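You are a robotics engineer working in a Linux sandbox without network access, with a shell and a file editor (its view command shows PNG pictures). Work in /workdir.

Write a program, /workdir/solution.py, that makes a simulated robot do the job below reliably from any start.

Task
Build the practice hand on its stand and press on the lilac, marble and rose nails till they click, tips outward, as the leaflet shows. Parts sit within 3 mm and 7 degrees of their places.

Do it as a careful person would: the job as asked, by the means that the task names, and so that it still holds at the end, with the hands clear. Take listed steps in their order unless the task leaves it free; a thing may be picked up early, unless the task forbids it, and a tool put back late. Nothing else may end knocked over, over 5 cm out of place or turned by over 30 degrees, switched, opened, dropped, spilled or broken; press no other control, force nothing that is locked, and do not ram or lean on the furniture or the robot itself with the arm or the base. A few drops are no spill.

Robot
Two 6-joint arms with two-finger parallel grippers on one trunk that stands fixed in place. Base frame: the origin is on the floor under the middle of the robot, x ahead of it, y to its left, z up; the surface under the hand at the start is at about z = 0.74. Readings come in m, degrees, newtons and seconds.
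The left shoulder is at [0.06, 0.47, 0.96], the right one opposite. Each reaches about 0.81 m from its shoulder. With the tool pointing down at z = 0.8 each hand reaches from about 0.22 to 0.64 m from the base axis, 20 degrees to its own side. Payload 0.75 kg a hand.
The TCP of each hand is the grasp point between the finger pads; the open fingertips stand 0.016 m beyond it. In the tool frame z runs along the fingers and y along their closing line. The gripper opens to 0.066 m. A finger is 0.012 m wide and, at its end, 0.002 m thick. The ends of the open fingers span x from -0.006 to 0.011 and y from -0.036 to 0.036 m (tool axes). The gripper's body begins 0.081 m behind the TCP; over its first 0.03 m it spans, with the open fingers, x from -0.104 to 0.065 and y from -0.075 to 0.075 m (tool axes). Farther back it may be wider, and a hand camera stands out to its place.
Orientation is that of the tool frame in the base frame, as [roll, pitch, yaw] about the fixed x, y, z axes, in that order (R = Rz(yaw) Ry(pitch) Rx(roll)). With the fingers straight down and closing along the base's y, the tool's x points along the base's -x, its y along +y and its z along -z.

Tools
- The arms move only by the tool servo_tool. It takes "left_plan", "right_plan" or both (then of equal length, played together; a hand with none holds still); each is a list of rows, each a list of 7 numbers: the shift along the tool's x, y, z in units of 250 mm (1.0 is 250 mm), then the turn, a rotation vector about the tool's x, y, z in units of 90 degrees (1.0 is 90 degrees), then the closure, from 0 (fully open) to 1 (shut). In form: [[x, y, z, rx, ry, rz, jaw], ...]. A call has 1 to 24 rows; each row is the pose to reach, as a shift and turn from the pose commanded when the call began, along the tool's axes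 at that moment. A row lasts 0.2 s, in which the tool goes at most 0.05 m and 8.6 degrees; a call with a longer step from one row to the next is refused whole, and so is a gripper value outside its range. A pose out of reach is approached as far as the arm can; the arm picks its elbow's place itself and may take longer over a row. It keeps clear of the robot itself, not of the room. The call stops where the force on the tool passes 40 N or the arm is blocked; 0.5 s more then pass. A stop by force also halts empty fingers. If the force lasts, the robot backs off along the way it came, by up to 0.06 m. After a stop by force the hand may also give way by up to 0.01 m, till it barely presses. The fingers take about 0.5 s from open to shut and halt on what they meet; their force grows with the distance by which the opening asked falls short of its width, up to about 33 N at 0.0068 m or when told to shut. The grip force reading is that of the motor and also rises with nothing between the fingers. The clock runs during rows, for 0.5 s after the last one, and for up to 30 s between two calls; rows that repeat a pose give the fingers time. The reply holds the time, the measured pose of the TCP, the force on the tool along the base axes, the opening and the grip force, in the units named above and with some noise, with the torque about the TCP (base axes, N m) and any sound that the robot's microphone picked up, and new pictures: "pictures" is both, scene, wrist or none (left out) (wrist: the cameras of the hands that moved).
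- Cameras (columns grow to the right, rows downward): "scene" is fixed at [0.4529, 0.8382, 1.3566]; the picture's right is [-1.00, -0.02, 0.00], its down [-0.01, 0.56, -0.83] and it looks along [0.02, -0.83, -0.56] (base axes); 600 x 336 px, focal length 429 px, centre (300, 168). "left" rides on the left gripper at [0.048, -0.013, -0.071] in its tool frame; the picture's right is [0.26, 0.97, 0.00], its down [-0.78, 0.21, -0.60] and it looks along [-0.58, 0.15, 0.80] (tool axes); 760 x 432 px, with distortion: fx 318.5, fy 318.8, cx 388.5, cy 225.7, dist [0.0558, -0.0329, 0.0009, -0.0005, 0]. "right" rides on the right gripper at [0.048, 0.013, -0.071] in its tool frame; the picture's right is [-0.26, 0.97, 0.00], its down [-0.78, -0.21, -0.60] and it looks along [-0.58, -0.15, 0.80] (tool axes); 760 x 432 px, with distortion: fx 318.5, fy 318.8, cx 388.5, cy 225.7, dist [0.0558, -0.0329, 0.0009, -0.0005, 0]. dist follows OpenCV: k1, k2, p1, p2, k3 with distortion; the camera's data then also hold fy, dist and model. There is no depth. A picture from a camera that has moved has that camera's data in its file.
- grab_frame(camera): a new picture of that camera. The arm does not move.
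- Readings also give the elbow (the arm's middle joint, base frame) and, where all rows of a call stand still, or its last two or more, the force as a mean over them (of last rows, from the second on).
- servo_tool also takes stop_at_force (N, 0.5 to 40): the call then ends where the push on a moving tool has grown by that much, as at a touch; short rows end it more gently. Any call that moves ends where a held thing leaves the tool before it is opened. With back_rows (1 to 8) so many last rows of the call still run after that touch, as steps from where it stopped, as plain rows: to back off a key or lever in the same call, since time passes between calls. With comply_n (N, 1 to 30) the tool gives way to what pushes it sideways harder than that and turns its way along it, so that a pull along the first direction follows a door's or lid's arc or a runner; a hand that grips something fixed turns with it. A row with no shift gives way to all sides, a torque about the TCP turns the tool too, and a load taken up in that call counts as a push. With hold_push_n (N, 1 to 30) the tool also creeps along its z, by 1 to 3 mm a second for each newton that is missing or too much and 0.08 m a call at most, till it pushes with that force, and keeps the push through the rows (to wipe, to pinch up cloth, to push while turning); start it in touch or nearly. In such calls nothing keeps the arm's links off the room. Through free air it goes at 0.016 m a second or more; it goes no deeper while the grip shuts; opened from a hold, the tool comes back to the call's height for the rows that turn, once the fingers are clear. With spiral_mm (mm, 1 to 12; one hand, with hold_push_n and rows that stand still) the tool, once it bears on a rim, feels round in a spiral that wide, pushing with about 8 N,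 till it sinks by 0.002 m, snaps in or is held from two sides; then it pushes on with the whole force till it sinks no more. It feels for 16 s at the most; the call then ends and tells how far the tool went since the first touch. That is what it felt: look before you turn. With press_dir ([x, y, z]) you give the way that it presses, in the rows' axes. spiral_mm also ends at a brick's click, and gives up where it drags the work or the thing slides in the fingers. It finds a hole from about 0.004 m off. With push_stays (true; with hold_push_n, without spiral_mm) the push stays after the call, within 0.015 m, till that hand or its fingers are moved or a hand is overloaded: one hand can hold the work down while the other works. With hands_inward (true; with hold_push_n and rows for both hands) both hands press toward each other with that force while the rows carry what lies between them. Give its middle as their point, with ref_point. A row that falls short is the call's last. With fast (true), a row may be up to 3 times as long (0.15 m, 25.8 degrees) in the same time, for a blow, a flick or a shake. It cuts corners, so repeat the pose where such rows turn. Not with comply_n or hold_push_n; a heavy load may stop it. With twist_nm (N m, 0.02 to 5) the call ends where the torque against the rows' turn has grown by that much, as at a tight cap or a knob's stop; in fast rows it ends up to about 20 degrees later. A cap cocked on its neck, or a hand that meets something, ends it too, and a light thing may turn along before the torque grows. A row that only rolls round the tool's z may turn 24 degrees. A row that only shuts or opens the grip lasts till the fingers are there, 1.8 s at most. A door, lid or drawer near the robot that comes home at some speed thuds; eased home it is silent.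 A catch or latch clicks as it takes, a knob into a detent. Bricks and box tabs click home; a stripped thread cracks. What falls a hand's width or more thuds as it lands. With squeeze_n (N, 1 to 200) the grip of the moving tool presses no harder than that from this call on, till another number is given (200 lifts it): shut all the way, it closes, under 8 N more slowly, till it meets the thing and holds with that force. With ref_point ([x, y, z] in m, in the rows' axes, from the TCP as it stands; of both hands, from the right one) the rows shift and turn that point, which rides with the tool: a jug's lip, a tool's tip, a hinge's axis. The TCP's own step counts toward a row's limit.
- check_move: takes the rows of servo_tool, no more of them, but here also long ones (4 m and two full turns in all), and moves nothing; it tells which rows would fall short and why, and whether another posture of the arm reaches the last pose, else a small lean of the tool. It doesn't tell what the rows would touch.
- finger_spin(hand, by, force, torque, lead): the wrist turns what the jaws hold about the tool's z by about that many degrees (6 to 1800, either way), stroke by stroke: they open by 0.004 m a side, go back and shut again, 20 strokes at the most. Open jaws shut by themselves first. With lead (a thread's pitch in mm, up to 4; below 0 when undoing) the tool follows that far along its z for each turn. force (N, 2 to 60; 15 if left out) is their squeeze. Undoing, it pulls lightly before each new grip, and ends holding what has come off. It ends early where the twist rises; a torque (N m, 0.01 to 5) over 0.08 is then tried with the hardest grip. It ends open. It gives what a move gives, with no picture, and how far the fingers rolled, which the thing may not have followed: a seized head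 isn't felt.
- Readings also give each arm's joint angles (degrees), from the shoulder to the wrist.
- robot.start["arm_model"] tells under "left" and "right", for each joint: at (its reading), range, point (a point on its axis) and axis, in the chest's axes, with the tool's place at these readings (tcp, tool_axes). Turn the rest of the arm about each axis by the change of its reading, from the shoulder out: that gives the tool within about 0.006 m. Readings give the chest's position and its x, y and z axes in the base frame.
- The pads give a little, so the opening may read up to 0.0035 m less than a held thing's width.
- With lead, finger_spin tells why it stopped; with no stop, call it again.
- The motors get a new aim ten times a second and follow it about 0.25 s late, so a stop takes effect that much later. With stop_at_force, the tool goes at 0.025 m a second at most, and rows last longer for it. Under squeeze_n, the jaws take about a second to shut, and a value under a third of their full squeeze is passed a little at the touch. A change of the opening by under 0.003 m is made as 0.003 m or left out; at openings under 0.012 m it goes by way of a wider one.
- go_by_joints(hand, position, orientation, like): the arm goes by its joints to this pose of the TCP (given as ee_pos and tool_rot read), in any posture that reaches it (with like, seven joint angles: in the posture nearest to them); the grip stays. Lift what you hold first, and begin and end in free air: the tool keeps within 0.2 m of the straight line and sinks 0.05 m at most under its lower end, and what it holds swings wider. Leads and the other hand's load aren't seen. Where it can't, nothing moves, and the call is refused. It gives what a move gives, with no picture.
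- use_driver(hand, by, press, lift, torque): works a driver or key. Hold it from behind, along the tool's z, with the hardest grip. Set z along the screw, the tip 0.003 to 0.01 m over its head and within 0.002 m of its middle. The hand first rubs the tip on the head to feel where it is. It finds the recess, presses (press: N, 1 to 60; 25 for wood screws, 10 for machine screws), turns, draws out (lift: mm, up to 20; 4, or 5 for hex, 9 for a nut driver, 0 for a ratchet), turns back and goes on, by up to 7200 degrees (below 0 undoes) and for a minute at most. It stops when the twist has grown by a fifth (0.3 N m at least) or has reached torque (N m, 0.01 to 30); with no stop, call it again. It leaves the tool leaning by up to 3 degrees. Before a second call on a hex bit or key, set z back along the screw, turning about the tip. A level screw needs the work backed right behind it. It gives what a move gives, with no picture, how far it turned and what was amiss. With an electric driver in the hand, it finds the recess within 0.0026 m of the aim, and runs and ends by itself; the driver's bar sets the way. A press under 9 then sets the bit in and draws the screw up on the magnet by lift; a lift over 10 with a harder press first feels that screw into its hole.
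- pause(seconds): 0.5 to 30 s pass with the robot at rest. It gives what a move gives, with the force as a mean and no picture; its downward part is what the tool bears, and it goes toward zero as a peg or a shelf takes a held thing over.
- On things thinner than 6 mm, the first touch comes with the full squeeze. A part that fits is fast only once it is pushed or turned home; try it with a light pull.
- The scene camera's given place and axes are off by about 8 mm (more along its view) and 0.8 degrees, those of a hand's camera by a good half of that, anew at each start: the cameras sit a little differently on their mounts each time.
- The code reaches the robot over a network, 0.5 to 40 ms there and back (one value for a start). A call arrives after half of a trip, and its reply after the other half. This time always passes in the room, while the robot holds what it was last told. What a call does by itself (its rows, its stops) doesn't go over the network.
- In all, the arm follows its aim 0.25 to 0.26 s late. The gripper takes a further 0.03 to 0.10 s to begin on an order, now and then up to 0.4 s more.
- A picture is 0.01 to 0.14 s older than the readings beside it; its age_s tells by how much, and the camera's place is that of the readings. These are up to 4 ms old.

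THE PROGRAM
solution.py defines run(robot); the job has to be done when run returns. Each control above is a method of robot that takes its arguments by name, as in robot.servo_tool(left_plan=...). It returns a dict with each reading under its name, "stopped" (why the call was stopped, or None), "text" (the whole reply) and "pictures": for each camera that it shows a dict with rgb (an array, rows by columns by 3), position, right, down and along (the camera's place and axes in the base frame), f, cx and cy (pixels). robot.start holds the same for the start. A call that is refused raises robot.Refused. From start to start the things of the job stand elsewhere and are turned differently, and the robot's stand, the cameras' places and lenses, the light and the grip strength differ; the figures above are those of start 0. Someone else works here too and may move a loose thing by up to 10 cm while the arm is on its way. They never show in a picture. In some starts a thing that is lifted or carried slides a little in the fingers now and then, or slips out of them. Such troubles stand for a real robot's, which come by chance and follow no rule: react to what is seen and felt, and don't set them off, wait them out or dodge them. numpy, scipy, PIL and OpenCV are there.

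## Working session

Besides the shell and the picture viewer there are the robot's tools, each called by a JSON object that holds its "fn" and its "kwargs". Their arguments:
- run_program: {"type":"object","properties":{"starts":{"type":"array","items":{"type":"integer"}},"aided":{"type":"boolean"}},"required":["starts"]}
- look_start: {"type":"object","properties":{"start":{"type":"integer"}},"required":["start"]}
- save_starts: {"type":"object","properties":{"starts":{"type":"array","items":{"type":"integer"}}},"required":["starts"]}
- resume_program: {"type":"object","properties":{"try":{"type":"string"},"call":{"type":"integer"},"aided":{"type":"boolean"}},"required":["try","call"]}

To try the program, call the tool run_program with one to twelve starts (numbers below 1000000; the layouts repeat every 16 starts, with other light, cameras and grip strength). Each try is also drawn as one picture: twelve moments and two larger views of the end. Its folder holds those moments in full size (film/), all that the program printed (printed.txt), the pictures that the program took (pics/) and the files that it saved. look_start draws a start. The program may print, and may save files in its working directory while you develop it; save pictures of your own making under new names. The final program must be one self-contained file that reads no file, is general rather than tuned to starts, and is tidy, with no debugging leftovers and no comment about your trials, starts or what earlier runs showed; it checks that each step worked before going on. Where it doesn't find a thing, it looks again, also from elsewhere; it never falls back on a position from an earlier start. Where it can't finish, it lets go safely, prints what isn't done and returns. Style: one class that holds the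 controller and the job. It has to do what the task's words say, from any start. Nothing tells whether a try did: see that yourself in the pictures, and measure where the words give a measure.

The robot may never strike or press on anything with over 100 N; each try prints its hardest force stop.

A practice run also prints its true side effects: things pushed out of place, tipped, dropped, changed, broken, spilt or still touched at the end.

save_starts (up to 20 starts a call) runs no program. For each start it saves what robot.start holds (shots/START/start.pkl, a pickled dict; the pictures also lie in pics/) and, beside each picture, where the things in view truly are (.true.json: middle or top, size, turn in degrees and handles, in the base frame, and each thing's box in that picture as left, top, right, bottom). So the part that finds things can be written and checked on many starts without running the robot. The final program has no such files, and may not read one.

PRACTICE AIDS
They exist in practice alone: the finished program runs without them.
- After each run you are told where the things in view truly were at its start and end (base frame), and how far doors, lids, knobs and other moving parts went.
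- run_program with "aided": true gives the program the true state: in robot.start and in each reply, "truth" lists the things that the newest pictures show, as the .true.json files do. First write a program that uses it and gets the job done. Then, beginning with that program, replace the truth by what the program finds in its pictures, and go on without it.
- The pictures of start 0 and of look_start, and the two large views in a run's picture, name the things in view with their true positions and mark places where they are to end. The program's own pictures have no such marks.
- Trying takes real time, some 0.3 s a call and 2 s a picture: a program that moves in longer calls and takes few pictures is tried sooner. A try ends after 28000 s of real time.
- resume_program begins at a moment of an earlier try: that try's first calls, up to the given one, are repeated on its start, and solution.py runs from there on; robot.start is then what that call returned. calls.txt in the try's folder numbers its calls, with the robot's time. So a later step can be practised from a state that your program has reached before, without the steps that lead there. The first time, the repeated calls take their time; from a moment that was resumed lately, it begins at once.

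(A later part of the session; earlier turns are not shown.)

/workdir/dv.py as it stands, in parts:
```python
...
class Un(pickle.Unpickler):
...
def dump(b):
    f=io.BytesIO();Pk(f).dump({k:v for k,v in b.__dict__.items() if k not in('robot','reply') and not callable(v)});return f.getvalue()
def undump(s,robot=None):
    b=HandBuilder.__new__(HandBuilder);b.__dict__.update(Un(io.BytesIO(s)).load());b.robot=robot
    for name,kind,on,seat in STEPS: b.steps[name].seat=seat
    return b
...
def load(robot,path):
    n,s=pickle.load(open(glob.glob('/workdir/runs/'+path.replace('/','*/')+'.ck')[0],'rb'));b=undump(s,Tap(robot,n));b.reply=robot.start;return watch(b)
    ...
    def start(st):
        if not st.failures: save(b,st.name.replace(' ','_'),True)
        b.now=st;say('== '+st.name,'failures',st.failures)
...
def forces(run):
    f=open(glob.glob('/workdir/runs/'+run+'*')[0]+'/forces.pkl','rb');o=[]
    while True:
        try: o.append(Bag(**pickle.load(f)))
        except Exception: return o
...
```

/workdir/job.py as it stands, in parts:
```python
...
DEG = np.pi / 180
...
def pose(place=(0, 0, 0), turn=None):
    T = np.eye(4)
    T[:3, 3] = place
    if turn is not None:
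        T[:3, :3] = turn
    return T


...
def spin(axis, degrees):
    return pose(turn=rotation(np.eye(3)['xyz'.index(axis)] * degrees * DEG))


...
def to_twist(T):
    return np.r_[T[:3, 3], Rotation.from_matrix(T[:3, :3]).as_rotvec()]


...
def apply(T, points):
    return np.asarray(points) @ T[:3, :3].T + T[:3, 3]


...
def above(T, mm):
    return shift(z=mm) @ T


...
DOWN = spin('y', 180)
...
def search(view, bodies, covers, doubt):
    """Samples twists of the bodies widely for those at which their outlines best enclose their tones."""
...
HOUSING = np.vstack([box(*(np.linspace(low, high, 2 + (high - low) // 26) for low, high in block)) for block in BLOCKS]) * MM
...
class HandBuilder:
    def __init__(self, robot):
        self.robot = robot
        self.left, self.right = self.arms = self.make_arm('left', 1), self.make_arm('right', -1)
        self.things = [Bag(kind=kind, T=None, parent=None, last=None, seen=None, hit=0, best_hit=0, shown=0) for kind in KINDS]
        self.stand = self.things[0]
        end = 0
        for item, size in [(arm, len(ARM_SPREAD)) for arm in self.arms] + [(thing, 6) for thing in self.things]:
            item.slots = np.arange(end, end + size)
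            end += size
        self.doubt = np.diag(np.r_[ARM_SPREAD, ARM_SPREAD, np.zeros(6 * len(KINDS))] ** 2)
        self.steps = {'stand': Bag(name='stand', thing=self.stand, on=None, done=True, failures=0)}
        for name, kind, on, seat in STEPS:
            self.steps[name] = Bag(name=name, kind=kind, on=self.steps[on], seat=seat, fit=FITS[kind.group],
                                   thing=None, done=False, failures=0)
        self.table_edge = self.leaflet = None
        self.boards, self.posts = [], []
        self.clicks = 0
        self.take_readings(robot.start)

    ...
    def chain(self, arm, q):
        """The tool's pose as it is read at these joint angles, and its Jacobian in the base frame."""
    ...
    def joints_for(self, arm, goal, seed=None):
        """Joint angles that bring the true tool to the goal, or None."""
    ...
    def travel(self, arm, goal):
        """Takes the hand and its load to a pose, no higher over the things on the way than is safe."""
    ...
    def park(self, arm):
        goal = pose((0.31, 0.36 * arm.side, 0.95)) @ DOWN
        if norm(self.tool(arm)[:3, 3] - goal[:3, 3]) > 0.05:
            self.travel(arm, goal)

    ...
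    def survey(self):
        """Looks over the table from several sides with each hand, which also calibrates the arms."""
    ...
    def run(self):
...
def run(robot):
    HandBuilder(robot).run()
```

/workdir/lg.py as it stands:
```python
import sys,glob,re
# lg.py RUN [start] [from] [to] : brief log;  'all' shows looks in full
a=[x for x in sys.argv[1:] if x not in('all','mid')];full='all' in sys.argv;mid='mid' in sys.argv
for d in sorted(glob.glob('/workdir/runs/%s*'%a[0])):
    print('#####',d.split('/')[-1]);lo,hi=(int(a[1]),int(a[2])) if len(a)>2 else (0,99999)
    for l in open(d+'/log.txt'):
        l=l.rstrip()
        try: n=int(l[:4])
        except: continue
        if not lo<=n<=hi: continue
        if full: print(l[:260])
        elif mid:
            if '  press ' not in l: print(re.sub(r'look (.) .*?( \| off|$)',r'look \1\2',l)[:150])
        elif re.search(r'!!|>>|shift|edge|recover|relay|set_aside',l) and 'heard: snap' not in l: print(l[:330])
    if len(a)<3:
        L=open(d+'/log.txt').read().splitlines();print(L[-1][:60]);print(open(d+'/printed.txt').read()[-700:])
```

```bash
cd /workdir; python3 lg.py 039 | grep -v "^middle\|^the \|^Not\|^$" | cut -c1-260
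```

```text
##### 039_start16
  29   85s edge 0.218 stand 1,3,0|1|t0/0  cradle -2,1,-0|1|t6/0  palm -2,5,-1|1|t1/0  long f 2,2,0|0|t0/0  medium 4,1,0|0|t0/0  medium 3,2,0|0|t0/0  short  3,2,0|0|t0/0  thumb 2,2,0|0|t0/0  marble 2,0,-0|0|t0/0  marble nail LOST  lilac  2,-119,-2|-0|t1/0  lila
  29   85s shift [0. 0. 0.]
 162  440s grasp medium finger right cost 9 lean 0 at [ 377.1 -284.2  748. ] relay
 228  612s grasp short finger right cost 9 lean 0 at [ 468.  -209.2  753.8] relay
 372  998s    >> right hand out of reach, approached as far as the arm can: row 3 (row 3: the arm would meet the robot's body; short by 0.005 m and 1.0 degrees)
 373 1000s    >> right hand out of reach, approached as far as the arm can: row 1 (row 1: the arm would meet the robot's body; short by 0.007 m and 0.0 degrees)
 374 1001s    >> right hand out of reach, approached as far as the arm can: row 1 (row 1: the arm would meet the robot's body; short by 0.007 m and 0.0 degrees)
 375 1003s    >> right hand out of reach, approached as far as the arm can: row 1 (row 1: the arm would meet the robot's body; short by 0.009 m and 0.0 degrees)
 376 1004s    >> right hand out of reach, approached as far as the arm can: row 1 (row 1: the arm would meet the robot's body; short by 0.01 m and 0.0 degrees)
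 377 1006s    >> right hand out of reach, approached as far as the arm can: row 1 (row 1: the arm would meet the robot's body; short by 0.007 m and 0.0 degrees)
 378 1007s    >> right hand out of reach, approached as far as the arm can: row 1 (row 1: the arm would meet the robot's body; short by 0.008 m and 0.0 degrees)
 379 1009s    >> right hand out of reach, approached as far as the arm can: row 1 (row 1: the arm would meet the robot's body; short by 0.01 m and 0.0 degrees)
 380 1010s    >> right hand out of reach, approached as far as the arm can: row 1 (row 1: the arm would meet the robot's body; short by 0.007 m and 0.0 degrees)
 381 1012s    >> right hand out of reach, approached as far as the arm can: row 1 (row 1: the arm would meet the robot's body; short by 0.009 m and 0.0 degrees)
 382 1014s    >> right hand out of reach, approached as far as the arm can: row 1 (row 1: the arm would meet the robot's body; short by 0.007 m and 0.0 degrees)
 390 1036s   !! in press_on the middle nail did not click
 390 1036s recover
 397 1055s   !! in grasp the marble nail is not where it was
 397 1055s recover
 404 1077s   !! in grasp the marble nail is not where it was
 404 1077s recover
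 410 1095s grasp marble nail left cost 29 lean 1 at [335.2  60.8 750.9] relay
 423 1129s   !! in grasp the jaws did not close on the marble nail as they should
 423 1129s recover
 428 1147s   !! in fetch the marble nail cannot be gripped as it lies
 428 1147s recover
 445 1198s   !! in grasp the jaws did not close on the marble nail as they should
 445 1198s recover
 468 1256s   !! in grasp the jaws did not close on the marble nail as they should
 468 1256s recover
 473 1269s   !! in fetch the marble nail cannot be gripped as it lies
 473 1269s recover
 495 1329s   !! in grasp the jaws did not close on the marble nail as they should
 495 1329s recover
 500 1355s   !! in fetch the marble nail cannot be gripped as it lies
 500 1355s   !! in fetch the marble nail cannot be gripped a
nail: the middle nail did not click
##### 039_start22
  29   77s edge 0.278 stand 8,4,-0|1|t0/0  cradle 6,2,-1|2|t4/6  palm 6,4,-1|1|t0/0  long f 10,3,1|1|t0/0  medium 11,3,0|1|t0/0  medium 12,3,0|-0|t0/0  short  11,3,0|0|t0/0  thumb 10,3,0|1|t0/0  marble 10,3,1|-1|t0/0  marble 9,3,1|0|t0/0  lilac  11,2,0|-1|t0/0
  29   77s shift [-30.  20.   0.]
  99  213s   !! in grasp the jaws did not close on the palm as they should
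  99  213s recover
 114  237s   !! in grasp the jaws did not close on the palm as they should
 114  237s recover
 252  571s grasp short finger right cost 9 lean 0 at [ 522.6 -255.7  754. ] relay
 507 1200s grasp lilac nail right cost 11 lean 0 at [ 377.7 -296.6  757.9] relay
 649 1535s     thumb nail [ 0.5 -0.3  0.3 -0.8 -0.8  0.7]
palm: the jaws did not close on the palm as they should
palm: the jaws did not close on the palm as they should
The hand is built and all five nails have clicked.
##### 039_start34
  29   82s edge 0.314 stand -2,-5,-0|-0|t0/0  cradle -1,-3,-1|-1|t7/8  palm -1,-4,-1|-1|t0/0  long f -2,-6,1|-55|t0/90  medium -4,-6,0|-1|t0/0  medium -3,-6,0|-0|t0/0  short  -3,-7,0|-0|t0/0  thumb -3,-6,0|-0|t0/0  marble -4,-5,1|-1|t0/0  marble -5,-5,1|-1|t0/
  29   83s shift [-45.  10.   0.]
 128  291s grasp long finger right cost 11 lean 24 at [482.2 -52.5 748.3] relay
 134  310s   !! in grasp the long finger is not where it was
 134  310s recover
 138  330s   !! in fetch the long finger cannot be gripped as it lies
 138  330s recover
 140  341s grasp long finger right cost 11 lean 24 at [480.7 -50.9 750.2] relay
 144  355s   !! in grasp the long finger is not where it was
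 144  355s recover
 148  374s   !! in fetch the long finger cannot be gripped as it lies
 148  374s recover
 155  403s grasp long finger right cost 11 lean 23 at [481.4 -53.9 749.2] relay
 158  411s   !! in grasp the long finger is not where it was
 158  411s recover
 162  429s   !! in fetch the long finger cannot be gripped as it lies
 162  429s recover
 164  440s grasp long finger right cost 11 lean 25 at [481.  -51.4 750. ] relay
 169  455s   !! in grasp the long finger is not where it was
 169  455s recover
 173  473s   !! in fetch the long finger cannot be gripped as it lies
 173  473s recover
 175  484s grasp long finger right cost 11 lean 24 at [480.7 -51.4 750.2] relay
 179  499s   !! in grasp the long finger is not where it was
 179  499s recover
 183  517s   !! in fetch the long finger cannot be gripped as it lies
 183  517s   !! in fetch the long finger cannot be gripped a
 not where it was
##### 039_start44
  30   76s edge 0.263 stand -4,-0,-0|1|t0/0  cradle -7,-3,-1|1|t1/0  palm -6,1,-1|0|t0/0  long f -3,-1,0|0|t0/0  medium -3,-1,0|0|t0/0  medium -17,-1,-3|-179|t7/0  short  -2,-1,0|0|t0/0  thumb -3,0,0|1|t0/0  marble -3,-2,1|-0|t0/0  marble -4,-1,1|-1|t0/0  lila
  30   77s shift [-150.   20.    0.]
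  48  111s    >> left hand out of reach, approached as far as the arm can: row 10 (row 10: the arm would meet the robot's body; short by 0.003 m and 0.0 degrees)
  74  169s   !! in slide_in the cradle bar did not go in
  74  169s recover
 132  318s grasp long finger right cost 11 lean 0 at [ 408.3 -146.7  754. ] relay
 196  457s grasp medium finger right cost 13 lean 8 at [ 441.8 -221.5  749.7] relay
 201  474s   !! in grasp the medium finger is not where it was
 201  474s recover
 205  490s grasp medium finger right cost 13 lean 0 at [ 512.9 -220.6  753.9] relay
 266  639s grasp medium finger right cost 21 lean 17 at [ 443.5 -220.3  747.3] relay
 271  654s   !! in grasp the medium finger is not where it was
 271  654s recover
 283  693s   !! in grasp the medium finger is not where it was
 283  693s recover
 369  911s grasp thumb right cost 12 lean 16 at [ 553.8 -155.4  754.8] relay
 430 1052s grasp marble nail right cost 21 lean 0 at [ 367.9 -141.3  758. ] relay
 461 1118s    >> left hand out of reach, approached as far as the arm can: row 4 (row 4: the arm would meet the robot's body; short by 0.008 m and 0.0 degrees)
 464 1121s    >> left hand out of reach, approached as far as the arm can: row 1 (row 1: the arm would meet the robot's body; short by 0.011 m and 1.0 degrees)
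 465 1121s    >> left hand out of reach, approached as far as the arm can: row 1 (row 1: the arm would meet the robot's body; short by 0.01 m and 1.0 degrees)
 466 1122s    >> left hand out of reach, approached as far as the arm can: row 1 (row 1: the arm would meet the robot's body; short by 0.011 m and 1.0 degrees)
 467 1122s    >> left hand out of reach, approached as far as the arm can: row 1 (row 1: the arm would meet the robot's body; short by 0.01 m and 1.0 degrees)
 468 1123s    >> left hand out of reach, approached as far as the arm can: row 1 (row 1: the arm would meet the robot's body; short by 0.01 m and 1.0 degrees)
 469 1124s    >> left hand out of reach, approached as far as the arm can: row 1 (row 1: the arm would meet the robot's body; short by 0.01 m and 1.0 degrees)
 470 1124s    >> left hand out of reach, approached as far as the arm can: row 1 (row 1: the arm would meet the robot's body; short by 0.011 m and 1.0 degrees)
 471 1125s    >> left hand out of reach, approached as far as the arm can: row 1 (row 1: the arm would meet the robot's body; short by 0.01 m and 1.0 degrees)
 472 1125s    >> left hand out of reach, approached as far as the arm can: row 1 (row 1: the arm would meet the robot's body; short by 0.011 m and 1.0 degrees)
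 473 1126s    >> left hand out of reach, approached as far as the arm can: row 1 (row 1: the arm would meet the robot's body; short by 0.011 m and 1.0 degrees)
 474 1126s    >> left hand out of reach, approached as far as the arm can: row 1 (row 1: the arm would meet the robot's body; short by 0.01 m and 1.0 degrees)
 475 1127s    >> left hand out of reach, approached as far as the arm can: row 1 (row 1: the arm would meet the robot's body; short by 0.011 m and 1.0 degrees)
 476 1128s    >> left hand out of reach, approached as far as the arm can: row 1 (row 1: the arm would meet the robot's body; short by 0.008 m and 0.0 degrees)
 477 1128s    >> left hand out of reach, approached as far as the arm can: row 1 (row 1: the arm would meet the robot's body; short by 0.01 m and 1.0 degrees)
 478 1129s    >> left hand out of reach, approached as far as the arm can: row 1 (row 1: the arm would meet the robot's body; short by 0.01 m and 1.0 degrees)
 479 1129s    >> left hand out of reach, approached as far as the arm can: row 1 (row 1: the arm would meet the robot's body; short by 0.011 m and 1.0 degrees)
 480 1130s    >> left hand out of reach, approached as far as the arm can: row 1 (row 1: the arm would meet the robot's body; short by 0.01 m and 1.0 degrees)
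 481 1130s    >> left hand out of reach, approached as far as the arm can: row 1 (row 1: the arm would meet the robot's body; short by 0.011 m and 1.0 degrees)
 482 1131s    >> left hand out of reach, approached as far as the arm can: row 1 (row 1: the arm would meet the robot's body; short by 0.01 m and 1.0 degrees)
 483 1131s    >> left hand out of reach, approached as far as the arm can: row 1 (row 1: the arm would meet the robot's body; short by 0.008 m and 1.0 degrees)
 484 1132s    >> left hand out of reach, approached as far as the arm can: row 1 (row 1: the arm would meet the robot's body; short by 0.008 m and 1.0 degrees)
 485 1132s    >> left hand out of reach, approached as far as the arm can: row 1 (row 1: the arm would meet the robot's body; short by 0.008 m and 1.0 degrees)
 486 1133s    >> left hand out of reach, approached as far as the arm can: row 1 (row 1: the arm would meet the robot's body; short by 0.008 m and 1.0 degrees)
 487 1134s    >> left hand out of reach, approached as far as the arm can: row 1 (row 1: the arm would meet the robot's body; short by 0.007 m and 1.0 degrees)
 488 1134s    >> left hand out of reach, approached as far as the arm can: row 1 (row 1: the arm would meet the robot's body; short by 0.008 m and 1.0 degrees)
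 489 1135s    >> left hand out of reach, approached as far as the arm can: row 1 (row 1: the arm would meet the robot's body; short by 0.008 m and 1.0 degrees)
 490 1135s    >> left hand out of reach, approached as far as the arm can: row 1 (row 1: the arm would meet the robot's body; short by 0.008 m and 1.0 degrees)
 493 1137s   !! in grasp the jaws did not close on the marble nail as they should
 493 1137s recover
 503 1164s    >> left hand out of reach, approached as far as the arm can: row 5 (row 5: the arm would meet the robot's body; short by 0.012 m and 0.0 degrees)
 506 1167s    >> left hand out of reach, approached as far as the arm can: row 1 (row 1: the arm would meet the robot's body; short by 0.011 m and 1.0 degrees)
 507 1167s    >> left hand out of reach, approached as far as the arm can: row 1 (row 1: the arm would meet the robot's body; short by 0.01 m and 1.0 degrees)
 508 1168s    >> left hand out of reach, approached as far as the arm can: row 1 (row 1: the arm would meet the robot's body; short by 0.011 m and 1.0 degrees)
 509 1168s    >> left hand out of reach, approached as far as the arm can: row 1 (row 1: the arm would meet the robot's body; short by 0.011 m and 1.0 degrees)
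 510 1169s    >> left hand out of reach, approached as far as the arm can: row 1 (row 1: the arm would meet the robot's body; short by 0.011 m and 1.0 degrees)
 511 1169s    >> left hand out of reach, approached as far as the arm can: row 1 (row 1: the arm would meet the robot's body; short by 0.01 m and 1.0 degrees)
 512 1170s    >> left hand out of reach, approached as far as the arm can: row 1 (row 1: the arm would meet the robot's body; short by 0.011 m and 1.0 degrees)
 513 1171s    >> left hand out of reach, approached as far as the arm can: row 1 (row 1: the arm would meet the robot's body; short by 0.011 m and 1.0 degrees)
 514 1171s    >> left hand out of reach, approached as far as the arm can: row 1 (row 1: the arm would meet the robot's body; short by 0.01 m and 1.0 degrees)
 515 1172s    >> left hand out of reach, approached as far as the arm can: row 1 (row 1: the arm would meet the robot's body; short by 0.01 m and 1.0 degrees)
 516 1172s    >> left hand out of reach, approached as far as the arm can: row 1 (row 1: the arm would meet the robot's body; short by 0.011 m and 1.0 degrees)
 517 1173s    >> left hand out of reach, approached as far as the arm can: row 1 (row 1: the arm would meet the robot's body; short by 0.011 m and 1.0 degrees)
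 518 1173s    >> left hand out of reach, approached as far as the arm can: row 1 (row 1: the arm would meet the robot's body; short by 0.012 m and 1.0 degrees)
 519 1174s    >> left hand out of reach, approached as far as the arm can: row 1 (row 1: the arm would meet the robot's body; short by 0.011 m and 1.0 degrees)
 520 1175s    >> left hand out of reach, approached as far as the arm can: row 1 (row 1: the arm would meet the robot's body; short by 0.011 m and 1.0 degrees)
 521 1175s    >> left hand out of reach, approached as far as the arm can: row 1 (row 1: the arm would meet the robot's body; short by 0.011 m and 1.0 degrees)
 522 1176s    >> left hand out of reach, approached as far as the arm can: row 1 (row 1: the arm would meet the robot's body; short by 0.01 m and 1.0 degrees)
 523 1176s    >> left hand out of reach, approached as far as the arm can: row 1 (row 1: the arm would meet the robot's body; short by 0.011 m and 1.0 degrees)
 524 1177s    >> left hand out of reach, approached as far as the arm can: row 1 (row 1: the arm would meet the robot's body; short by 0.011 m and 1.0 degrees)
 525 1178s    >> left hand out of reach, approached as far as the arm can: row 6 (row 6: the arm would meet the robot's body; short by 0.007 m and 0.0 degrees)
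< truncated lines 151-301 >
...ow 2 (row 2: the arm would meet the robot's body; short by 0.004 m and 1.0 degrees)
 736 1399s    >> left hand out of reach, approached as far as the arm can: row 2 (row 2: the arm would meet the robot's body; short by 0.004 m and 1.0 degrees)
 737 1399s    >> left hand out of reach, approached as far as the arm can: row 2 (row 2: the arm would meet the robot's body; short by 0.004 m and 1.0 degrees)
 738 1400s    >> left hand out of reach, approached as far as the arm can: row 2 (row 2: the arm would meet the robot's body; short by 0.004 m and 1.0 degrees)
 739 1400s    >> left hand out of reach, approached as far as the arm can: row 2 (row 2: the arm would meet the robot's body; short by 0.004 m and 1.0 degrees)
 740 1401s    >> left hand out of reach, approached as far as the arm can: row 2 (row 2: the arm would meet the robot's body; short by 0.004 m and 1.0 degrees)
 741 1402s    >> left hand out of reach, approached as far as the arm can: row 2 (row 2: the arm would meet the robot's body; short by 0.004 m and 1.0 degrees)
 744 1404s   !! in grasp the jaws did not close on the marble nail as they should
 744 1404s recover
 754 1428s    >> left hand out of reach, approached as far as the arm can: row 5 (row 5: the arm would meet the robot's body; short by 0.012 m and 0.0 degrees)
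 757 1431s    >> left hand out of reach, approached as far as the arm can: row 1 (row 1: the arm would meet the robot's body; short by 0.01 m and 1.0 degrees)
 758 1431s    >> left hand out of reach, approached as far as the arm can: row 1 (row 1: the arm would meet the robot's body; short by 0.011 m and 1.0 degrees)
 759 1431s    >> left hand out of reach, approached as far as the arm can: row 1 (row 1: the arm would meet the robot's body; short by 0.011 m and 1.0 degrees)
 760 1432s    >> left hand out of reach, approached as far as the arm can: row 1 (row 1: the arm would meet the robot's body; short by 0.011 m and 1.0 degrees)
 761 1432s    >> left hand out of reach, approached as far as the arm can: row 1 (row 1: the arm would meet the robot's body; short by 0.01 m and 1.0 degrees)
 762 1433s    >> left hand out of reach, approached as far as the arm can: row 1 (row 1: the arm would meet the robot's body; short by 0.011 m and 1.0 degrees)
 763 1433s    >> left hand out of reach, approached as far as the arm can: row 1 (row 1: the arm would meet the robot's body; short by 0.011 m and 1.0 degrees)
 764 1434s    >> left hand out of reach, approached as far as the arm can: row 1 (row 1: the arm would meet the robot's body; short by 0.011 m and 1.0 degrees)
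 765 1434s    >> left hand out of reach, approached as far as the arm can: row 1 (row 1: the arm would meet the robot's body; short by 0.011 m and 1.0 degrees)
 766 1435s    >> left hand out of reach, approached as far as the arm can: row 1 (row 1: the arm would meet the robot's body; short by 0.01 m and 1.0 degrees)
 767 1435s    >> left hand out of reach, approached as far as the arm can: row 1 (row 1: the arm would meet the robot's body; short by 0.011 m and 1.0 degrees)
 768 1436s    >> left hand out of reach, approached as far as the arm can: row 1 (row 1: the arm would meet the robot's body; short by 0.011 m and 1.0 degrees)
 769 1437s    >> left hand out of reach, approached as far as the arm can: row 1 (row 1: the arm would meet the robot's body; short by 0.014 m and 1.0 degrees)
 770 1437s    >> left hand out of reach, approached as far as the arm can: row 1 (row 1: the arm would meet the robot's body; short by 0.011 m and 1.0 degrees)
 771 1438s    >> left hand out of reach, approached as far as the arm can: row 1 (row 1: the arm would meet the robot's body; short by 0.01 m and 1.0 degrees)
 772 1438s    >> left hand out of reach, approached as far as the arm can: row 1 (row 1: the arm would meet the robot's body; short by 0.011 m and 1.0 degrees)
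 773 1439s    >> left hand out of reach, approached as far as the arm can: row 1 (row 1: the arm would meet the robot's body; short by 0.011 m and 1.0 degrees)
 774 1439s    >> left hand out of reach, approached as far as the arm can: row 1 (row 1: the arm would meet the robot's body; short by 0.01 m and 1.0 degrees)
 775 1440s    >> left hand out of reach, approached as far as the arm can: row 1 (row 1: the arm would meet the robot's body; short by 0.011 m and 1.0 degrees)
 776 1441s    >> left hand out of reach, approached as far as the arm can: row 3 (row 3: the arm would meet the robot's body; short by 0.004 m and 0.0 degrees)
 777 1441s    >> left hand out of reach, approached as far as the arm can: row 1 (row 1: the arm would meet the robot's body; short by 0.004 m and 0.0 degrees)
 778 1441s    >> left hand out of reach, approached as far as the arm can: row 1 (row 1: the arm would meet the robot's body; short by 0.004 m and 0.0 degrees)
 779 1442s    >> left hand out of reach, approached as far as the arm can: row 1 (row 1: the arm would meet the robot's body; short by 0.005 m and 1.0 degrees)
 780 1443s    >> left hand out of reach, approached as far as the arm can: row 2 (row 2: the arm would meet the robot's body; short by 0.005 m and 1.0 degrees)
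 781 1443s    >> left hand out of reach, approached as far as the arm can: row 1 (row 1: the arm would meet the robot's body; short by 0.004 m and 0.0 degrees)
 782 1444s    >> left hand out of reach, approached as far as the arm can: row 2 (row 2: the arm would meet the robot's body; short by 0.005 m and 1.0 degrees)
 783 1444s    >> left hand out of reach, approached as far as the arm can: row 2 (row 2: the arm would meet the robot's body; short by 0.005 m and 1.0 degrees)
 786 1446s   !! in grasp the jaws did not close on the marble nail as they should
 786 1446s recover
 796 1469s    >> left hand out of reach, approached as far as the arm can: row 5 (row 5: the arm would meet the robot's body; short by 0.011 m and 0.0 degrees)
 799 1472s    >> left hand out of reach, approached as far as the arm can: row 1 (row 1: the arm would meet the robot's body; short by 0.01 m and 1.0 degrees)
 800 1472s    >> left hand out of reach, approached as far as the arm can: row 1 (row 1: the arm would meet the robot's body; short by 0.011 m and 1.0 degrees)
 801 1473s    >> left hand out of reach, approached as far as the arm can: row 1 (row 1: the arm would meet the robot's body; short by 0.011 m and 1.0 degrees)
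 802 1473s    >> left hand out of reach, approached as far as the arm can: row 1 (row 1: the arm would meet the robot's body; short by 0.011 m and 1.0 degrees)
 803 1474s    >> left hand out of reach, approached as far as the arm can: row 1 (row 1: the arm would meet the robot's body; short by 0.011 m and 1.0 degrees)
 804 1474s    >> left hand out of reach, approached as far as the arm can: row 1 (row 1: the arm would meet the robot's body; short by 0.011 m and 1.0 degrees)
 805 1475s    >> left hand out of reach, approached as far as the arm can: row 1 (row 1: the arm would meet the robot's body; short by 0.011 m and 1.0 degrees)
 806 1475s    >> left hand out of reach, approached as far as the arm can: row 1 (row 1: the arm would meet the robot's body; short by 0.011 m and 1.0 degrees)
 807 1476s    >> left hand out of reach, approached as far as the arm can: row 1 (row 1: the arm would meet the robot's body; short by 0.011 m and 1.0 degrees)
 808 1476s    >> left hand out of reach, approached as far as the arm can: row 1 (row 1: the arm would meet the robot's body; short by 0.011 m and 1.0 degrees)
 809 1477s    >> left hand out of reach, approached as far as the arm can: row 1 (row 1: the arm would meet the robot's body; short by 0.011 m and 1.0 degrees)
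 810 1477s    >> left hand out of reach, approached as far as the arm can: row 1 (row 1: the arm would meet the robot's body; short by 0.01 m and 1.0 degrees)
 811 1478s    >> left hand out of reach, approached as far as the arm can: row 1 (row 1: the arm would meet the robot's body; short by 0.011 m and 1.0 degrees)
 812 1478s    >> left hand out of reach, approached as far as the arm can: row 1 (row 1: the arm would meet the robot's body; short by 0.01 m and 1.0 degrees)
 813 1479s    >> left hand out of reach, approached as far as the arm can: row 1 (row 1: the arm would meet the robot's body; short by 0.011 m and 1.0 degrees)
 814 1479s    >> left hand out of reach, approached as far as the arm can: row 1 (row 1: the arm would meet the robot's body; short by 0.011 m and 1.0 degrees)
 815 1480s    >> left hand out of reach, approached as far as the arm can: row 1 (row 1: the arm would meet the robot's body; short by 0.011 m and 1.0 degrees)
 816 1480s    >> left hand out of reach, approached as far as the arm can: row 1 (row 1: the arm would meet the robot's body; short by 0.011 m and 1.0 degrees)
 817 1481s    >> left hand out of reach, approached as far as the arm can: row 1 (row 1: the arm would meet the robot's body; short by 0.011 m and 1.0 degrees)
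 818 1481s    >> left hand out of reach, approached as far as the arm can: row 2 (row 2: the arm would meet the robot's body; short by 0.004 m and 1.0 degrees)
 819 1482s    >> left hand out of reach, approached as far as the arm can: row 2 (row 2: the arm would meet the robot's body; short by 0.004 m and 1.0 degrees)
 820 1482s    >> left hand out of reach, approached as far as the arm can: row 2 (row 2: the arm would meet the robot's body; short by 0.005 m and 1.0 degrees)
 821 1483s    >> left hand out of reach, approached as far as the arm can: row 2 (row 2: the arm would meet the robot's body; short by 0.004 m and 1.0 degrees)
 822 1483s    >> left hand out of reach, approached as far as the arm can: row 1 (row 1: the arm would meet the robot's body; short by 0.004 m and 1.0 degrees)
 823 1484s    >> left hand out of reach, approached as far as the arm can: row 1 (row 1: the arm would meet the robot's body; short by 0.003 m and 1.0 degrees)
 824 1484s    >> left hand out of reach, approached as far as the arm can: row 1 (row 1: the arm would meet the robot's body; short by 0.003 m and 1.0 degrees)
 825 1485s    >> left hand out of reach, approached as far as the arm can: row 1 (row 1: the arm would meet the robot's body; short by 0.003 m and 1.0 degrees)
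 828 1486s   !! in grasp the jaws did not close on the marble nail as they should
 828 1486s recover
 838 1509s    >> left hand out of reach, approached as far as the arm can: row 5 (row 5: the arm would meet the robot's body; short by 0.012 m and 0.0 degrees)
 841 1512s    >> left hand out of reach, approached as far as the arm can: row 1 (row 1: the arm would meet the robot's body; short by 0.011 m and 1.0 degrees)
 842 1512s    >> left hand out of reach, approached as far as the arm can: row 1 (row 1: the arm would meet the robot's body; short by 0.011 m and 1.0 degrees)
 843 1513s    >> left hand out of reach, approached as far as the arm can: row 1 (row 1: the arm would meet the robot's body; short by 0.011 m and 1.0 degrees)
 844 1514s    >> left hand out of reach, approached as far as the arm can: row 1 (row 1: the arm would meet the robot's body; short by 0.01 m and 1.0 degrees)
 845 1514s    >> left hand out of reach, approached as far as the arm can: row 1 (row 1: the arm would meet the robot's body; short by 0.01 m and 1.0 degrees)
 846 1515s    >> left hand out of reach, approached as far as the arm can: row 1 (row 1: the arm would meet the robot's body; short by 0.011 m and 1.0 degrees)
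 847 1515s    >> left hand out of reach, approached as far as the arm can: row 1 (row 1: the arm would meet the robot's body; short by 0.01 m and 1.0 degrees)
 848 1516s    >> left hand out of reach, approached as far as the arm can: row 1 (row 1: the arm would meet the robot's body; short by 0.01 m and 1.0 degrees)
 849 1516s    >> left hand out of reach, approached as far as the arm can: row 1 (row 1: the arm would meet the robot's body; short by 0.011 m and 1.0 degrees)
 850 1517s    >> left hand out of reach, approached as far as the arm can: row 1 (row 1: the arm would meet the robot's body; short by 0.01 m and 1.0 degrees)
 851 1517s    >> left hand out of reach, approached as far as the arm can: row 1 (row 1: the arm would meet the robot's body; short by 0.011 m and 1.0 degrees)
 852 1518s    >> left hand out of reach, approached as far as the arm can: row 1 (row 1: the arm would meet the robot's body; short by 0.01 m and 1.0 degrees)
 853 1518s    >> left hand out of reach, approached as far as the arm can: row 1 (row 1: the arm would meet the robot's body; short by 0.011 m and 1.0 degrees)
 854 1519s    >> left hand out of reach, approached as far as the arm can: row 1 (row 1: the arm would meet the robot's body; short by 0.011 m and 1.0 degrees)
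 855 1519s    >> left hand out of reach, approached as far as the arm can: row 1 (row 1: the arm would meet the robot's body; short by 0.011 m and 1.0 degrees)
 856 1520s    >> left hand out of reach, approached as far as the arm can: row 1 (row 1: the arm would meet the robot's body; short by 0.011 m and 1.0 degrees)
 857 1521s    >> left hand out of reach, approached as far as the arm can: row 1 (row 1: the arm would meet the robot's body; short by 0.011 m and 1.0 degrees)
 858 1521s    >> left hand out of reach, approached as far as the arm can: row 1 (row 1: the arm would meet the robot's body; short by 0.011 m and 1.0 degrees)
 859 1522s    >> left hand out of reach, approached as far as the arm can: row 1 (row 1: the arm would meet the robot's body; short by 0.01 m and 1.0 degrees)
 860 1522s    >> left hand out of reach, approached as far as the arm can: row 1 (row 1: the arm would meet the robot's body; short by 0.008 m and 1.0 degrees)
 861 1523s    >> left hand out of reach, approached as far as the arm can: row 1 (row 1: the arm would meet the robot's body; short by 0.008 m and 1.0 degrees)
 862 1523s    >> left hand out of reach, approached as far as the arm can: row 1 (row 1: the arm would meet the robot's body; short by 0.009 m and 1.0 degrees)
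 863 1524s    >> left hand out of reach, approached as far as the arm can: row 1 (row 1: the arm would meet the robot's body; short by 0.008 m and 1.0 degrees)
 864 1524s    >> left hand out of reach, approached as far as the arm can: row 1 (row 1: the arm would meet the robot's body; short by 0.008 m and 1.0 degrees)
 865 1525s    >> left hand out of reach, approached as far as the arm can: row 1 (row 1: the arm would meet the robot's body; short by 0.008 m and 1.0 degrees)
 866 1525s    >> left hand out of reach, approached as far as the arm can: row 1 (row 1: the arm would meet the robot's body; short by 0.008 m and 1.0 degrees)
 867 1526s    >> left hand out of reach, approached as far as the arm can: row 1 (row 1: the arm would meet the robot's body; short by 0.008 m and 1.0 degrees)
 870 1528s   !! in grasp the jaws did not close on the marble nail as they should
 870 1528s   !! in grasp the jaws did not close on the marbl
 marble nail as they should
```

```bash
cd /workdir && python3 - <<'P'
s=open('lg.py').read()
s=s.replace("    for l in open(d+'/log.txt'):\n","    last=None\n    for l in open(d+'/log.txt'):\n")
s=s.replace("        if not lo<=n<=hi: continue\n","        if not lo<=n<=hi: continue\n        if 'out of reach, appr' in l:\n            if last is not None and n-last<45: last=n;continue\n            last=n;l=l[:11]+'>> '+l.split('>>')[1].split()[0]+' '+l.split('(row')[1][:80]\n")
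s=s.replace("|recover|relay|set_aside","|set_aside").replace("|edge","").replace("print(l[:330])","print(l[:130])").replace("print(open(d+'/printed.txt').read()[-700:])","print(open(d+'/printed.txt').read().splitlines()[-1][:150])")
open('lg.py','w').write(s)
P
cat > an46.py <<'P'
from dv import *
b=undump(pickle.load(open('runs/039_start22/survey.ck','rb'))[1])
for run in('039_start16','039_start44'):
    bad={int(l[:4]) for l in open('runs/%s/log.txt'%run) if "robot's body" in l};last=None
    for c in forces(run):
        if c.n in bad:
            arm=getattr(b,c.arm);T=b.chain(arm,c.aims[-1])[0];T2=b.chain(arm,c.q)[0]
            if last is None or norm(T[:3,3]-last)>.008: print(run[-2:],c.n,c.arm,T[:3,3]*1e3,'z',T[:3,2]*10,'x',T[:3,0]*10,'got',T2[:3,3]*1e3,c.q/DEG);last=T[:3,3]
P
python3 an46.py | head -12; python3 -c "
import pickle;s=pickle.load(open('/workdir/shots/0/start.pkl','rb'));print(s['arm_model']['left']);print(s['text'][-600:])" | cut -c1-1200
```

```text
16 372 right [337.3  26.1 765.1] z [ 8.1  0.6 -5.8] x [-5.7 -1.5 -8.1] got [337.3  19.5 762.5] [ 76.4  54.1  79.4 -70.5  54.9 114.1]
16 373 right [336.5  29.1 757.4] z [ 8.1  0.7 -5.8] x [-5.6 -1.5 -8.1] got [337.4  19.6 762.4] [ 76.4  54.1  79.4 -70.6  54.9 114.1]
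16 374 right [335.5  31.9 749.7] z [ 8.2  0.8 -5.7] x [-5.5 -1.6 -8.2] got [337.4  19.6 762.3] [ 76.4  54.2  79.4 -70.6  54.9 114.1]
16 375 right [332.4  31.3 734.4] z [ 8.2  0.8 -5.7] x [-5.6 -1.6 -8.1] got [337.5  19.6 762.3] [ 76.4  54.2  79.4 -70.6  54.9 114.1]
16 376 right [329.2  30.2 719.1] z [ 8.1  0.8 -5.8] x [-5.6 -1.7 -8.1] got [337.5  19.6 762.2] [ 76.4  54.2  79.4 -70.6  54.9 114.1]
16 377 right [327.9  32.4 711.2] z [ 8.1  0.9 -5.7] x [-5.5 -1.7 -8.1] got [337.6  19.6 762.1] [ 76.3  54.2  79.4 -70.6  54.9 114.1]
16 378 right [326.4  34.4 703.1] z [ 8.2  1.  -5.7] x [-5.5 -1.7 -8.2] got [337.6  19.6 762.1] [ 76.3  54.2  79.4 -70.6  54.9 114.1]
16 379 right [322.9  32.3 687.7] z [ 8.1  1.  -5.7] x [-5.5 -1.8 -8.1] got [337.7  19.6 762. ] [ 76.3  54.2  79.4 -70.6  54.9 114.1]
16 380 right [321.2  34.  679.6] z [ 8.2  1.1 -5.7] x [-5.4 -1.8 -8.2] got [337.7  19.7 762. ] [ 76.3  54.2  79.3 -70.6  54.9 114.1]
16 381 right [317.5  31.1 664.1] z [ 8.1  1.1 -5.7] x [-5.5 -1.8 -8.1] got [337.7  19.7 762. ] [ 76.3  54.2  79.3 -70.6  54.9 114.1]
16 382 right [315.6  32.2 655.9] z [ 8.1  1.2 -5.7] x [-5.4 -1.9 -8.2] got [337.8  19.7 761.9] [ 76.3  54.2  79.3 -70.6  54.9 114.1]
44 48 left [320.2   4.  798.9] z [ 5.6 -1.3 -8.2] x [ 8.1 -1.3  5.8] got [344.5  14.1 780.3] [ 68.6  42.3  89.  -49.2  41.  -84.4]
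{'at': [56.21, 37.44, 0.0, 49.13, 0.07, 94.34, 56.12], 'range': [[-175.0, 175.0], [-104.0, 70.0], [0.0, 0.0], [2.0, 178.0], [-175.0, 175.0], [-105.0, 126.0], [-175.0, 175.0]], 'point': [[0.06, 0.47, -0.048], [0.06, 0.47, 0.0], [0.06, 0.47, 0.0], [0.1877, 0.2791, 0.202], [0.2987, 0.1132, 0.214], [0.3543, 0.0302, 0.2199], [0.3532, 0.0315, 0.1152]], 'axis': [[0.0, 0.0, -1.0], [0.8311, 0.5561, 0.0], [0.0, 0.0, 0.0], [0.8311, 0.5561, 0.0], [-0.5551, 0.8296, -0.0598], [0.8311, 0.5561, -0.0011], [0.0097, -0.0125, 0.9999]], 'slides': [False, False, False, False, False, False, False], 'tcp': [0.3524, 0.0327, 0.0202], 'tool_axes': [[-1.0, 0.0009, 0.009], [0.001, 0.9999, 0.0125], [-0.0089, 0.0125, -0.9999]]}
ce: [0.3, 0.1, 0.9]
left_torque: [-0.07, -0.02, 0.01]
left_gripper_width: 0.0659
left_finger_force: 0.0
left_joint angles: [56.2, 37.4, 0.0, 49.1, 0.1, 94.3, 56.1]
left_elbow: [0.1881, 0.279, 1.1621]
right_ee_pos: [0.3977, -0.2511, 1.0179]
right_tool_rot: [-179.6, -0.5, -179.9]
right_ft_force: [-0.1, 0.3, 0.2]
right_torque: [-0.03, -0.01, 0.02]
right_gripper_width: 0.0659
right_finger_force: 0.1
right_joint angles: [33.0, 9.1, 0.0, 86.6, 0.0, 85.1, 32.8]
right_elbow: [0.1491, -0.412, 1.247]
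chest position: [0.0002, 0.0001, 0.9602]
chest axes: [[1.0, 0.0, 0.0], [0.0, 1.0, 0.0], [0.0, 0.0, 1.0]]
```

View /workdir/runs/039_start44/film.png

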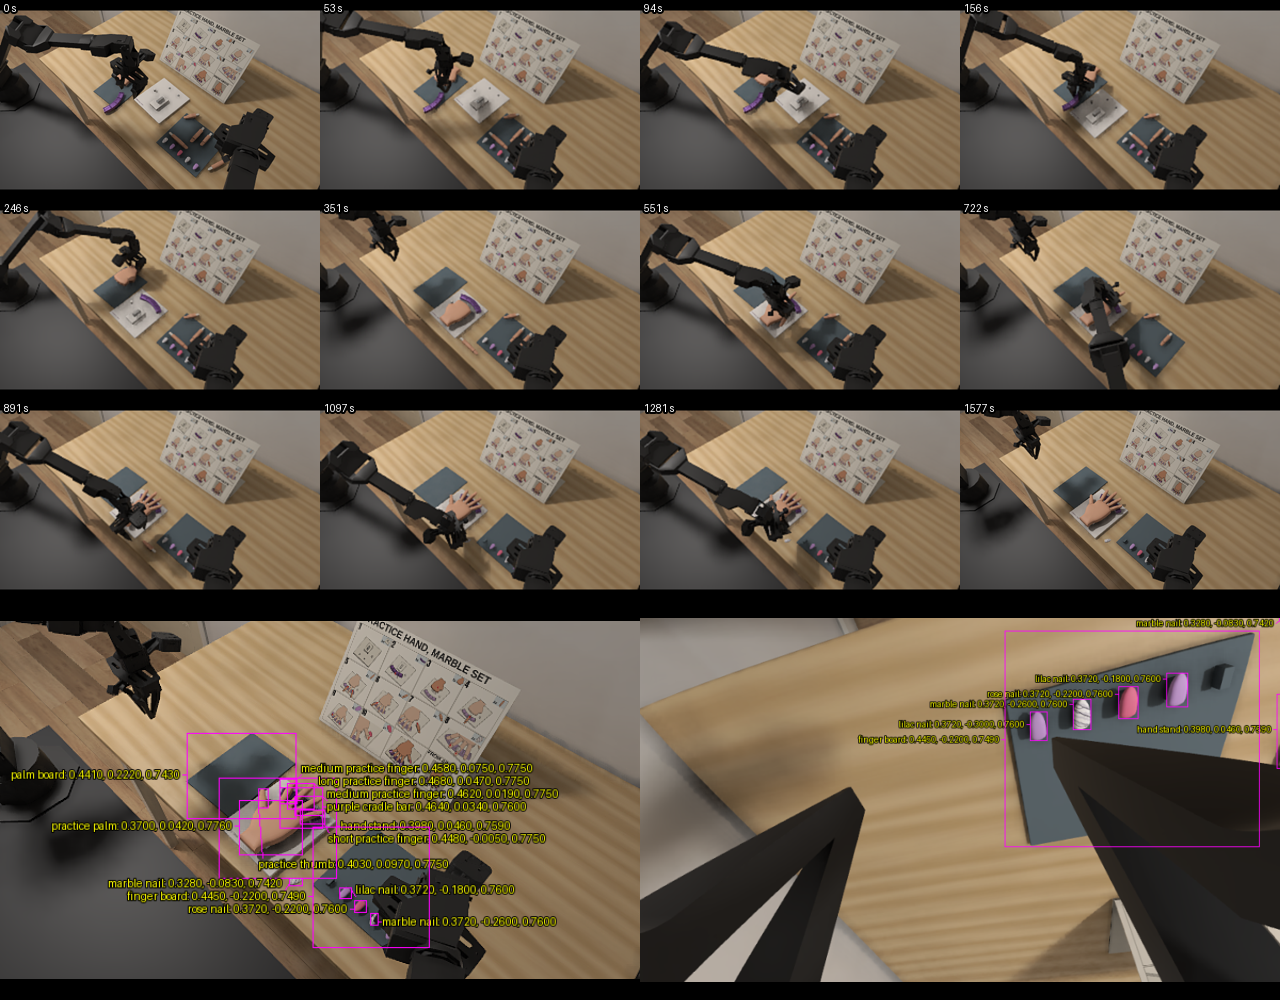

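```bash
cd /workdir && cat > solution.py <<'P'
import sys; sys.path.insert(0,'/workdir')
from dv import *
def run(robot):
    b=HandBuilder(robot);rng=np.random.default_rng(1);out=[];scale=np.repeat([0.25,np.pi/2],3);t0=time.time()
    b.park(b.left)
    for arm in (b.right,b.left):
        if arm is b.left: b.park(b.right)
        b.travel(arm,pose((.33,.1*arm.side,.92))@DOWN)
        back=inv(b.chain(arm,arm.aim)[0]);k=0
        while k<220 and time.time()-t0<900:
            az=rng.uniform(-80,80);lean=rng.uniform(10,55);roll=rng.uniform(-180,180)
            R=spin('z',az)@spin('y',-lean)@spin('z',roll)@DOWN
            x,y=rng.uniform(.23,.37),rng.uniform(-.2,.4)*arm.side
            Ts=[pose((x,y,z))@R for z in np.linspace(.87,.73,15)]
            qs=[b.joints_for(arm,T) for T in (Ts[0],Ts[-1])]
            if any(q is None for q in qs): continue
            mid=[b.chain(arm,arm.q+(qs[0]-arm.q)*s)[0] for s in (.25,.5,.75)]
            rows=[[*map(float,to_twist(back@T)/scale),0.] for T in mid+Ts]
            try: r=robot.check_move(**{arm.name+'_plan':rows})
            except robot.Refused as e: print(e);continue
            k+=1;out.append((arm.name,Ts,r['text']))
            if k<4: print(r['text'][:500])
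    pickle.dump(out,open('body.pkl','wb'))
P
```

```text
(no output)
```

{"fn": "run_program", "kwargs": {"starts": [16], "aided": true}}

```text
start 16: the program ran to its end; ended at 40 s after 444 calls; force stops 0; side effects: none; picture: runs/040_start16/film.png
truly, at the start (base frame, m): hand stand middle [0.452, 0.057, 0.759], turned -85.0 degrees; purple cradle bar middle [0.325, 0.247, 0.756], turned 74.0 degrees; practice palm middle [0.491, 0.302, 0.758], turned -57.0 degrees; long practice finger middle [0.432, -0.09, 0.754], turned -90.0 degrees; practice thumb middle [0.446, -0.13, 0.755], turned -90.0 degrees; medium practice finger middle [0.437, -0.17, 0.754], turned -90.0 degrees; short practice finger middle [0.445, -0.21, 0.754], turned -90.0 degrees; medium practice finger middle [0.402, -0.284, 0.748], turned 91.0 degrees; marble nail middle [0.322, -0.09, 0.76], turned -90.0 degrees; lilac nail middle [0.322, -0.13, 0.76], turned -90.0 degrees; rose nail middle [0.322, -0.17, 0.76], turned -90.0 degrees; marble nail middle [0.322, -0.21, 0.76], turned -90.0 degrees; lilac nail middle [0.322, -0.25, 0.76], turned -90.0 degrees; finger board middle [0.395, -0.17, 0.749], turned -90.0 degrees; palm board middle [0.416, 0.277, 0.743], turned -89.0 degrees
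truly, at the end (base frame, m): hand stand middle [0.452, 0.057, 0.759], turned -85.0 degrees; purple cradle bar middle [0.325, 0.247, 0.756], turned 74.0 degrees; practice palm middle [0.491, 0.302, 0.758], turned -57.0 degrees; long practice finger middle [0.432, -0.09, 0.754], turned -90.0 degrees; practice thumb middle [0.446, -0.13, 0.755], turned -90.0 degrees; medium practice finger middle [0.437, -0.17, 0.754], turned -90.0 degrees; short practice finger middle [0.445, -0.21, 0.754], turned -90.0 degrees; medium practice finger middle [0.402, -0.284, 0.748], turned 91.0 degrees; marble nail middle [0.322, -0.09, 0.76], turned -90.0 degrees; lilac nail middle [0.322, -0.13, 0.76], turned -90.0 degrees; rose nail middle [0.322, -0.17, 0.76], turned -90.0 degrees; marble nail middle [0.322, -0.21, 0.76], turned -90.0 degrees; lilac nail middle [0.322, -0.25, 0.76], turned -90.0 degrees; palm board middle [0.416, 0.277, 0.743], turned -89.0 degrees; finger board middle [0.395, -0.17, 0.749], turned -90.0 degrees; leaflet middle [0.766, 0.183, 0.873], turned -110.0 degrees
right hand would fall short: row 4, 5, 6, 7, 8, 9, 10, 11, 12, 13, 14, 15, 16, 17, 18 (row 4: joint 6 at its end (1 is at the shoulder); short by 0.008 m and 51.0 degrees; another posture of the arm reaches the last pose)
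every row is in reach
right hand would fall short: row 14, 15, 16, 17, 18 (row 14: the arm would meet the robot's body; short by 0.009 m and 0.0 degrees; no clear posture reaches the last pose from here; it does with the tool turned by [-1.0, 15.0, -1.0] degrees about the base axes)
left hand would fall short: row 8, 9, 10, 11, 12, 13, 14, 15, 16, 17, 18 (row 8: joint 6 at its end (1 is at the shoulder); short by 0.01 m and 0.0 degrees; no clear posture reaches the last pose from here)
left hand would fall short: row 8, 9, 10, 11, 12, 13, 14, 15, 16, 17, 18 (row 8: the arm would meet the robot's body; short by 0.01 m and 0.0 degrees; no clear posture reaches the last pose from here; it does with the tool turned by [7.0, 27.0, 11.0] degrees about the base axes)
left hand would fall short: row 15, 16, 17, 18 (row 15: the arm would meet the robot's body; short by 0.005 m and 0.0 degrees; no clear posture reaches the last pose from here; it does with the tool turned by [14.0, 3.0, 3.0] degrees about the base axes)
```

```bash
cd /workdir && cat > an47.py <<'P'
from dv import *
from scipy.optimize import least_squares
import collections
out=pickle.load(open('runs/040_start16/body.pkl','rb'));B=[];free=[];why=collections.Counter()
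for name,Ts,t in out:
    m=re.search(r"\(row (\d+): ([^;]*); short by ([\d.]+) m and ([\d.]+)",t)
    if not m: free.append(Ts[-1]);why['ok']+=1;continue
    why[m[2][:30]]+=1
    if 'body' in m[2] and int(m[1])>4:
        T=Ts[int(m[1])-4];B.append(above(T,float(m[3])*1e3))
print(why,len(B),len(free))
pickle.dump((B,free),open('bodyB.pkl','wb'))
# which housing point is nearest to a box x<xb, z<zb
def clear(T,p,pts=HOUSING):
    P=apply(T,pts);d=np.c_[P[:,0]-p[0],P[:,2]-p[1]];return (norm(np.maximum(d,0),axis=1)+np.minimum(d.max(1),0)).min()
r=least_squares(lambda p:[clear(T,p)-p[2] for T in B],[.2,.78,.01],loss='soft_l1',f_scale=.003);print(r.x*1e3,np.percentile(r.fun*1e3,[0,5,25,50,75,95,100]))
print('free',np.sort([clear(T,r.x)-r.x[2] for T in free])[:12]*1e3)
for T,e in sorted(zip(B,r.fun),key=lambda a:a[1])[::5]:
    P=apply(T,HOUSING);d=np.c_[P[:,0]-r.x[0],P[:,2]-r.x[1]];k=(norm(np.maximum(d,0),axis=1)+np.minimum(d.max(1),0)).argmin();print('%.0f'%(e*1e3),HOUSING[k]*1e3,P[k]*1e3,T[:3,3]*1e3)
P
python3 an47.py
```

```text
Counter({'ok': 192, "the arm would meet the robot's": 140, 'joint 6 at its end (1 is at th': 102, "the arm can't take that pose f": 2, 'joint 4 at its end (1 is at th': 2, 'joint 2 at its end (1 is at th': 2}) 138 192
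[229.2 890.4 -53.4] [-18.2  -9.   -3.8  -0.3   4.7  15.7  29.1]
free [-12.2  -9.4  -5.9  -4.9  -4.   -3.6  -1.6  -1.2  -0.7  -0.    0.1   0.4]
-18 [ 66. -27. -98.] [ 157.6 -168.6  800.3] [ 260.1 -217.6  758. ]
-11 [ 66. -27. -70.] [159.7 259.9 826.4] [242.4 313.8 811. ]
-8 [-108.   26.  -96.] [160.4  67.1 829.4] [280.1 -15.9 848. ]
-7 [ 66. -27. -70.] [153.1  63.2 830.4] [247.9  66.5 799. ]
-6 [ 66.  27. -70.] [169.7 -29.5 823.6] [260.    8.8 805. ]
-5 [ 30.  75. -77.] [ 154.9 -300.5  831.5] [ 266.4 -303.9  830. ]
-4 [ 66. -27. -84.] [171.4 170.2 831.8] [247.4 236.8 788. ]
-4 [ 66. -27. -70.] [152.1 -22.  833.3] [236.3  -9.  781. ]
-3 [-108.   26.  -96.] [115.9  69.5 833.7] [239.2 100.3 760. ]
-3 [-108.   26.  -96.] [149.1 110.2 834.4] [287.  111.1 784. ]
-2 [ 66.  27. -84.] [168.1 347.8 834.9] [276.6 328.7 834. ]
-2 [-108.  -26.  -96.] [169.1 -81.2 835.1] [269.8  -3.4 762. ]
-1 [-108.  -26.  -96.] [140.6 114.2 835.6] [249.6  22.1 801. ]
-1 [ 30. -75. -77.] [167.8 -76.9 836.1] [272.8 -96.5 804. ]
-0 [ 66.   9. -84.] [175.8 -85.9 835.6] [ 276.3 -121.3  824. ]
1 [-108.     8.7  -96. ] [169.1  32.7 837.7] [243.6 132.6 764. ]
1 [-108.  -26.  -96.] [176.8 -44.6 826.3] [296.6  27.  781. ]
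2 [-108.   26.  -96.] [177.8 131.  822. ] [303.6 110.6 749. ]
3 [-108.   26. -119.] [178.3 -72.4 839.7] [335.4 -76.1 797. ]
3 [-20. -75. -77.] [166.8 189.4 840.1] [271.6 211.9 819. ]
4 [  36.  -12. -160.] [180.  -61.7 835.6] [ 305.7 -115.2  744. ]
6 [-20. -75. -77.] [161.4 323.7 843. ] [253.5 371.7 809. ]
10 [-33. -45. -61.] [185.3 205.5 847. ] [247.  252.3 818. ]
10 [ 30.  45. -61.] [ 186.1 -224.6  845.9] [ 238.5 -162.8  837. ]
11 [-108.   26.  -96.] [ 143.4 -386.1  848.5] [ 288.1 -396.2  826. ]
12 [ 30. -45. -45.] [161.7 142.4 849.4] [231.4 133.3 848. ]
15 [-33.  45. -45.] [169.3  -6.1 852.5] [237.2 -29.  852. ]
21 [ 30. -45. -45.] [174.1 101.4 857.8] [231.4  62.7 845. ]
```

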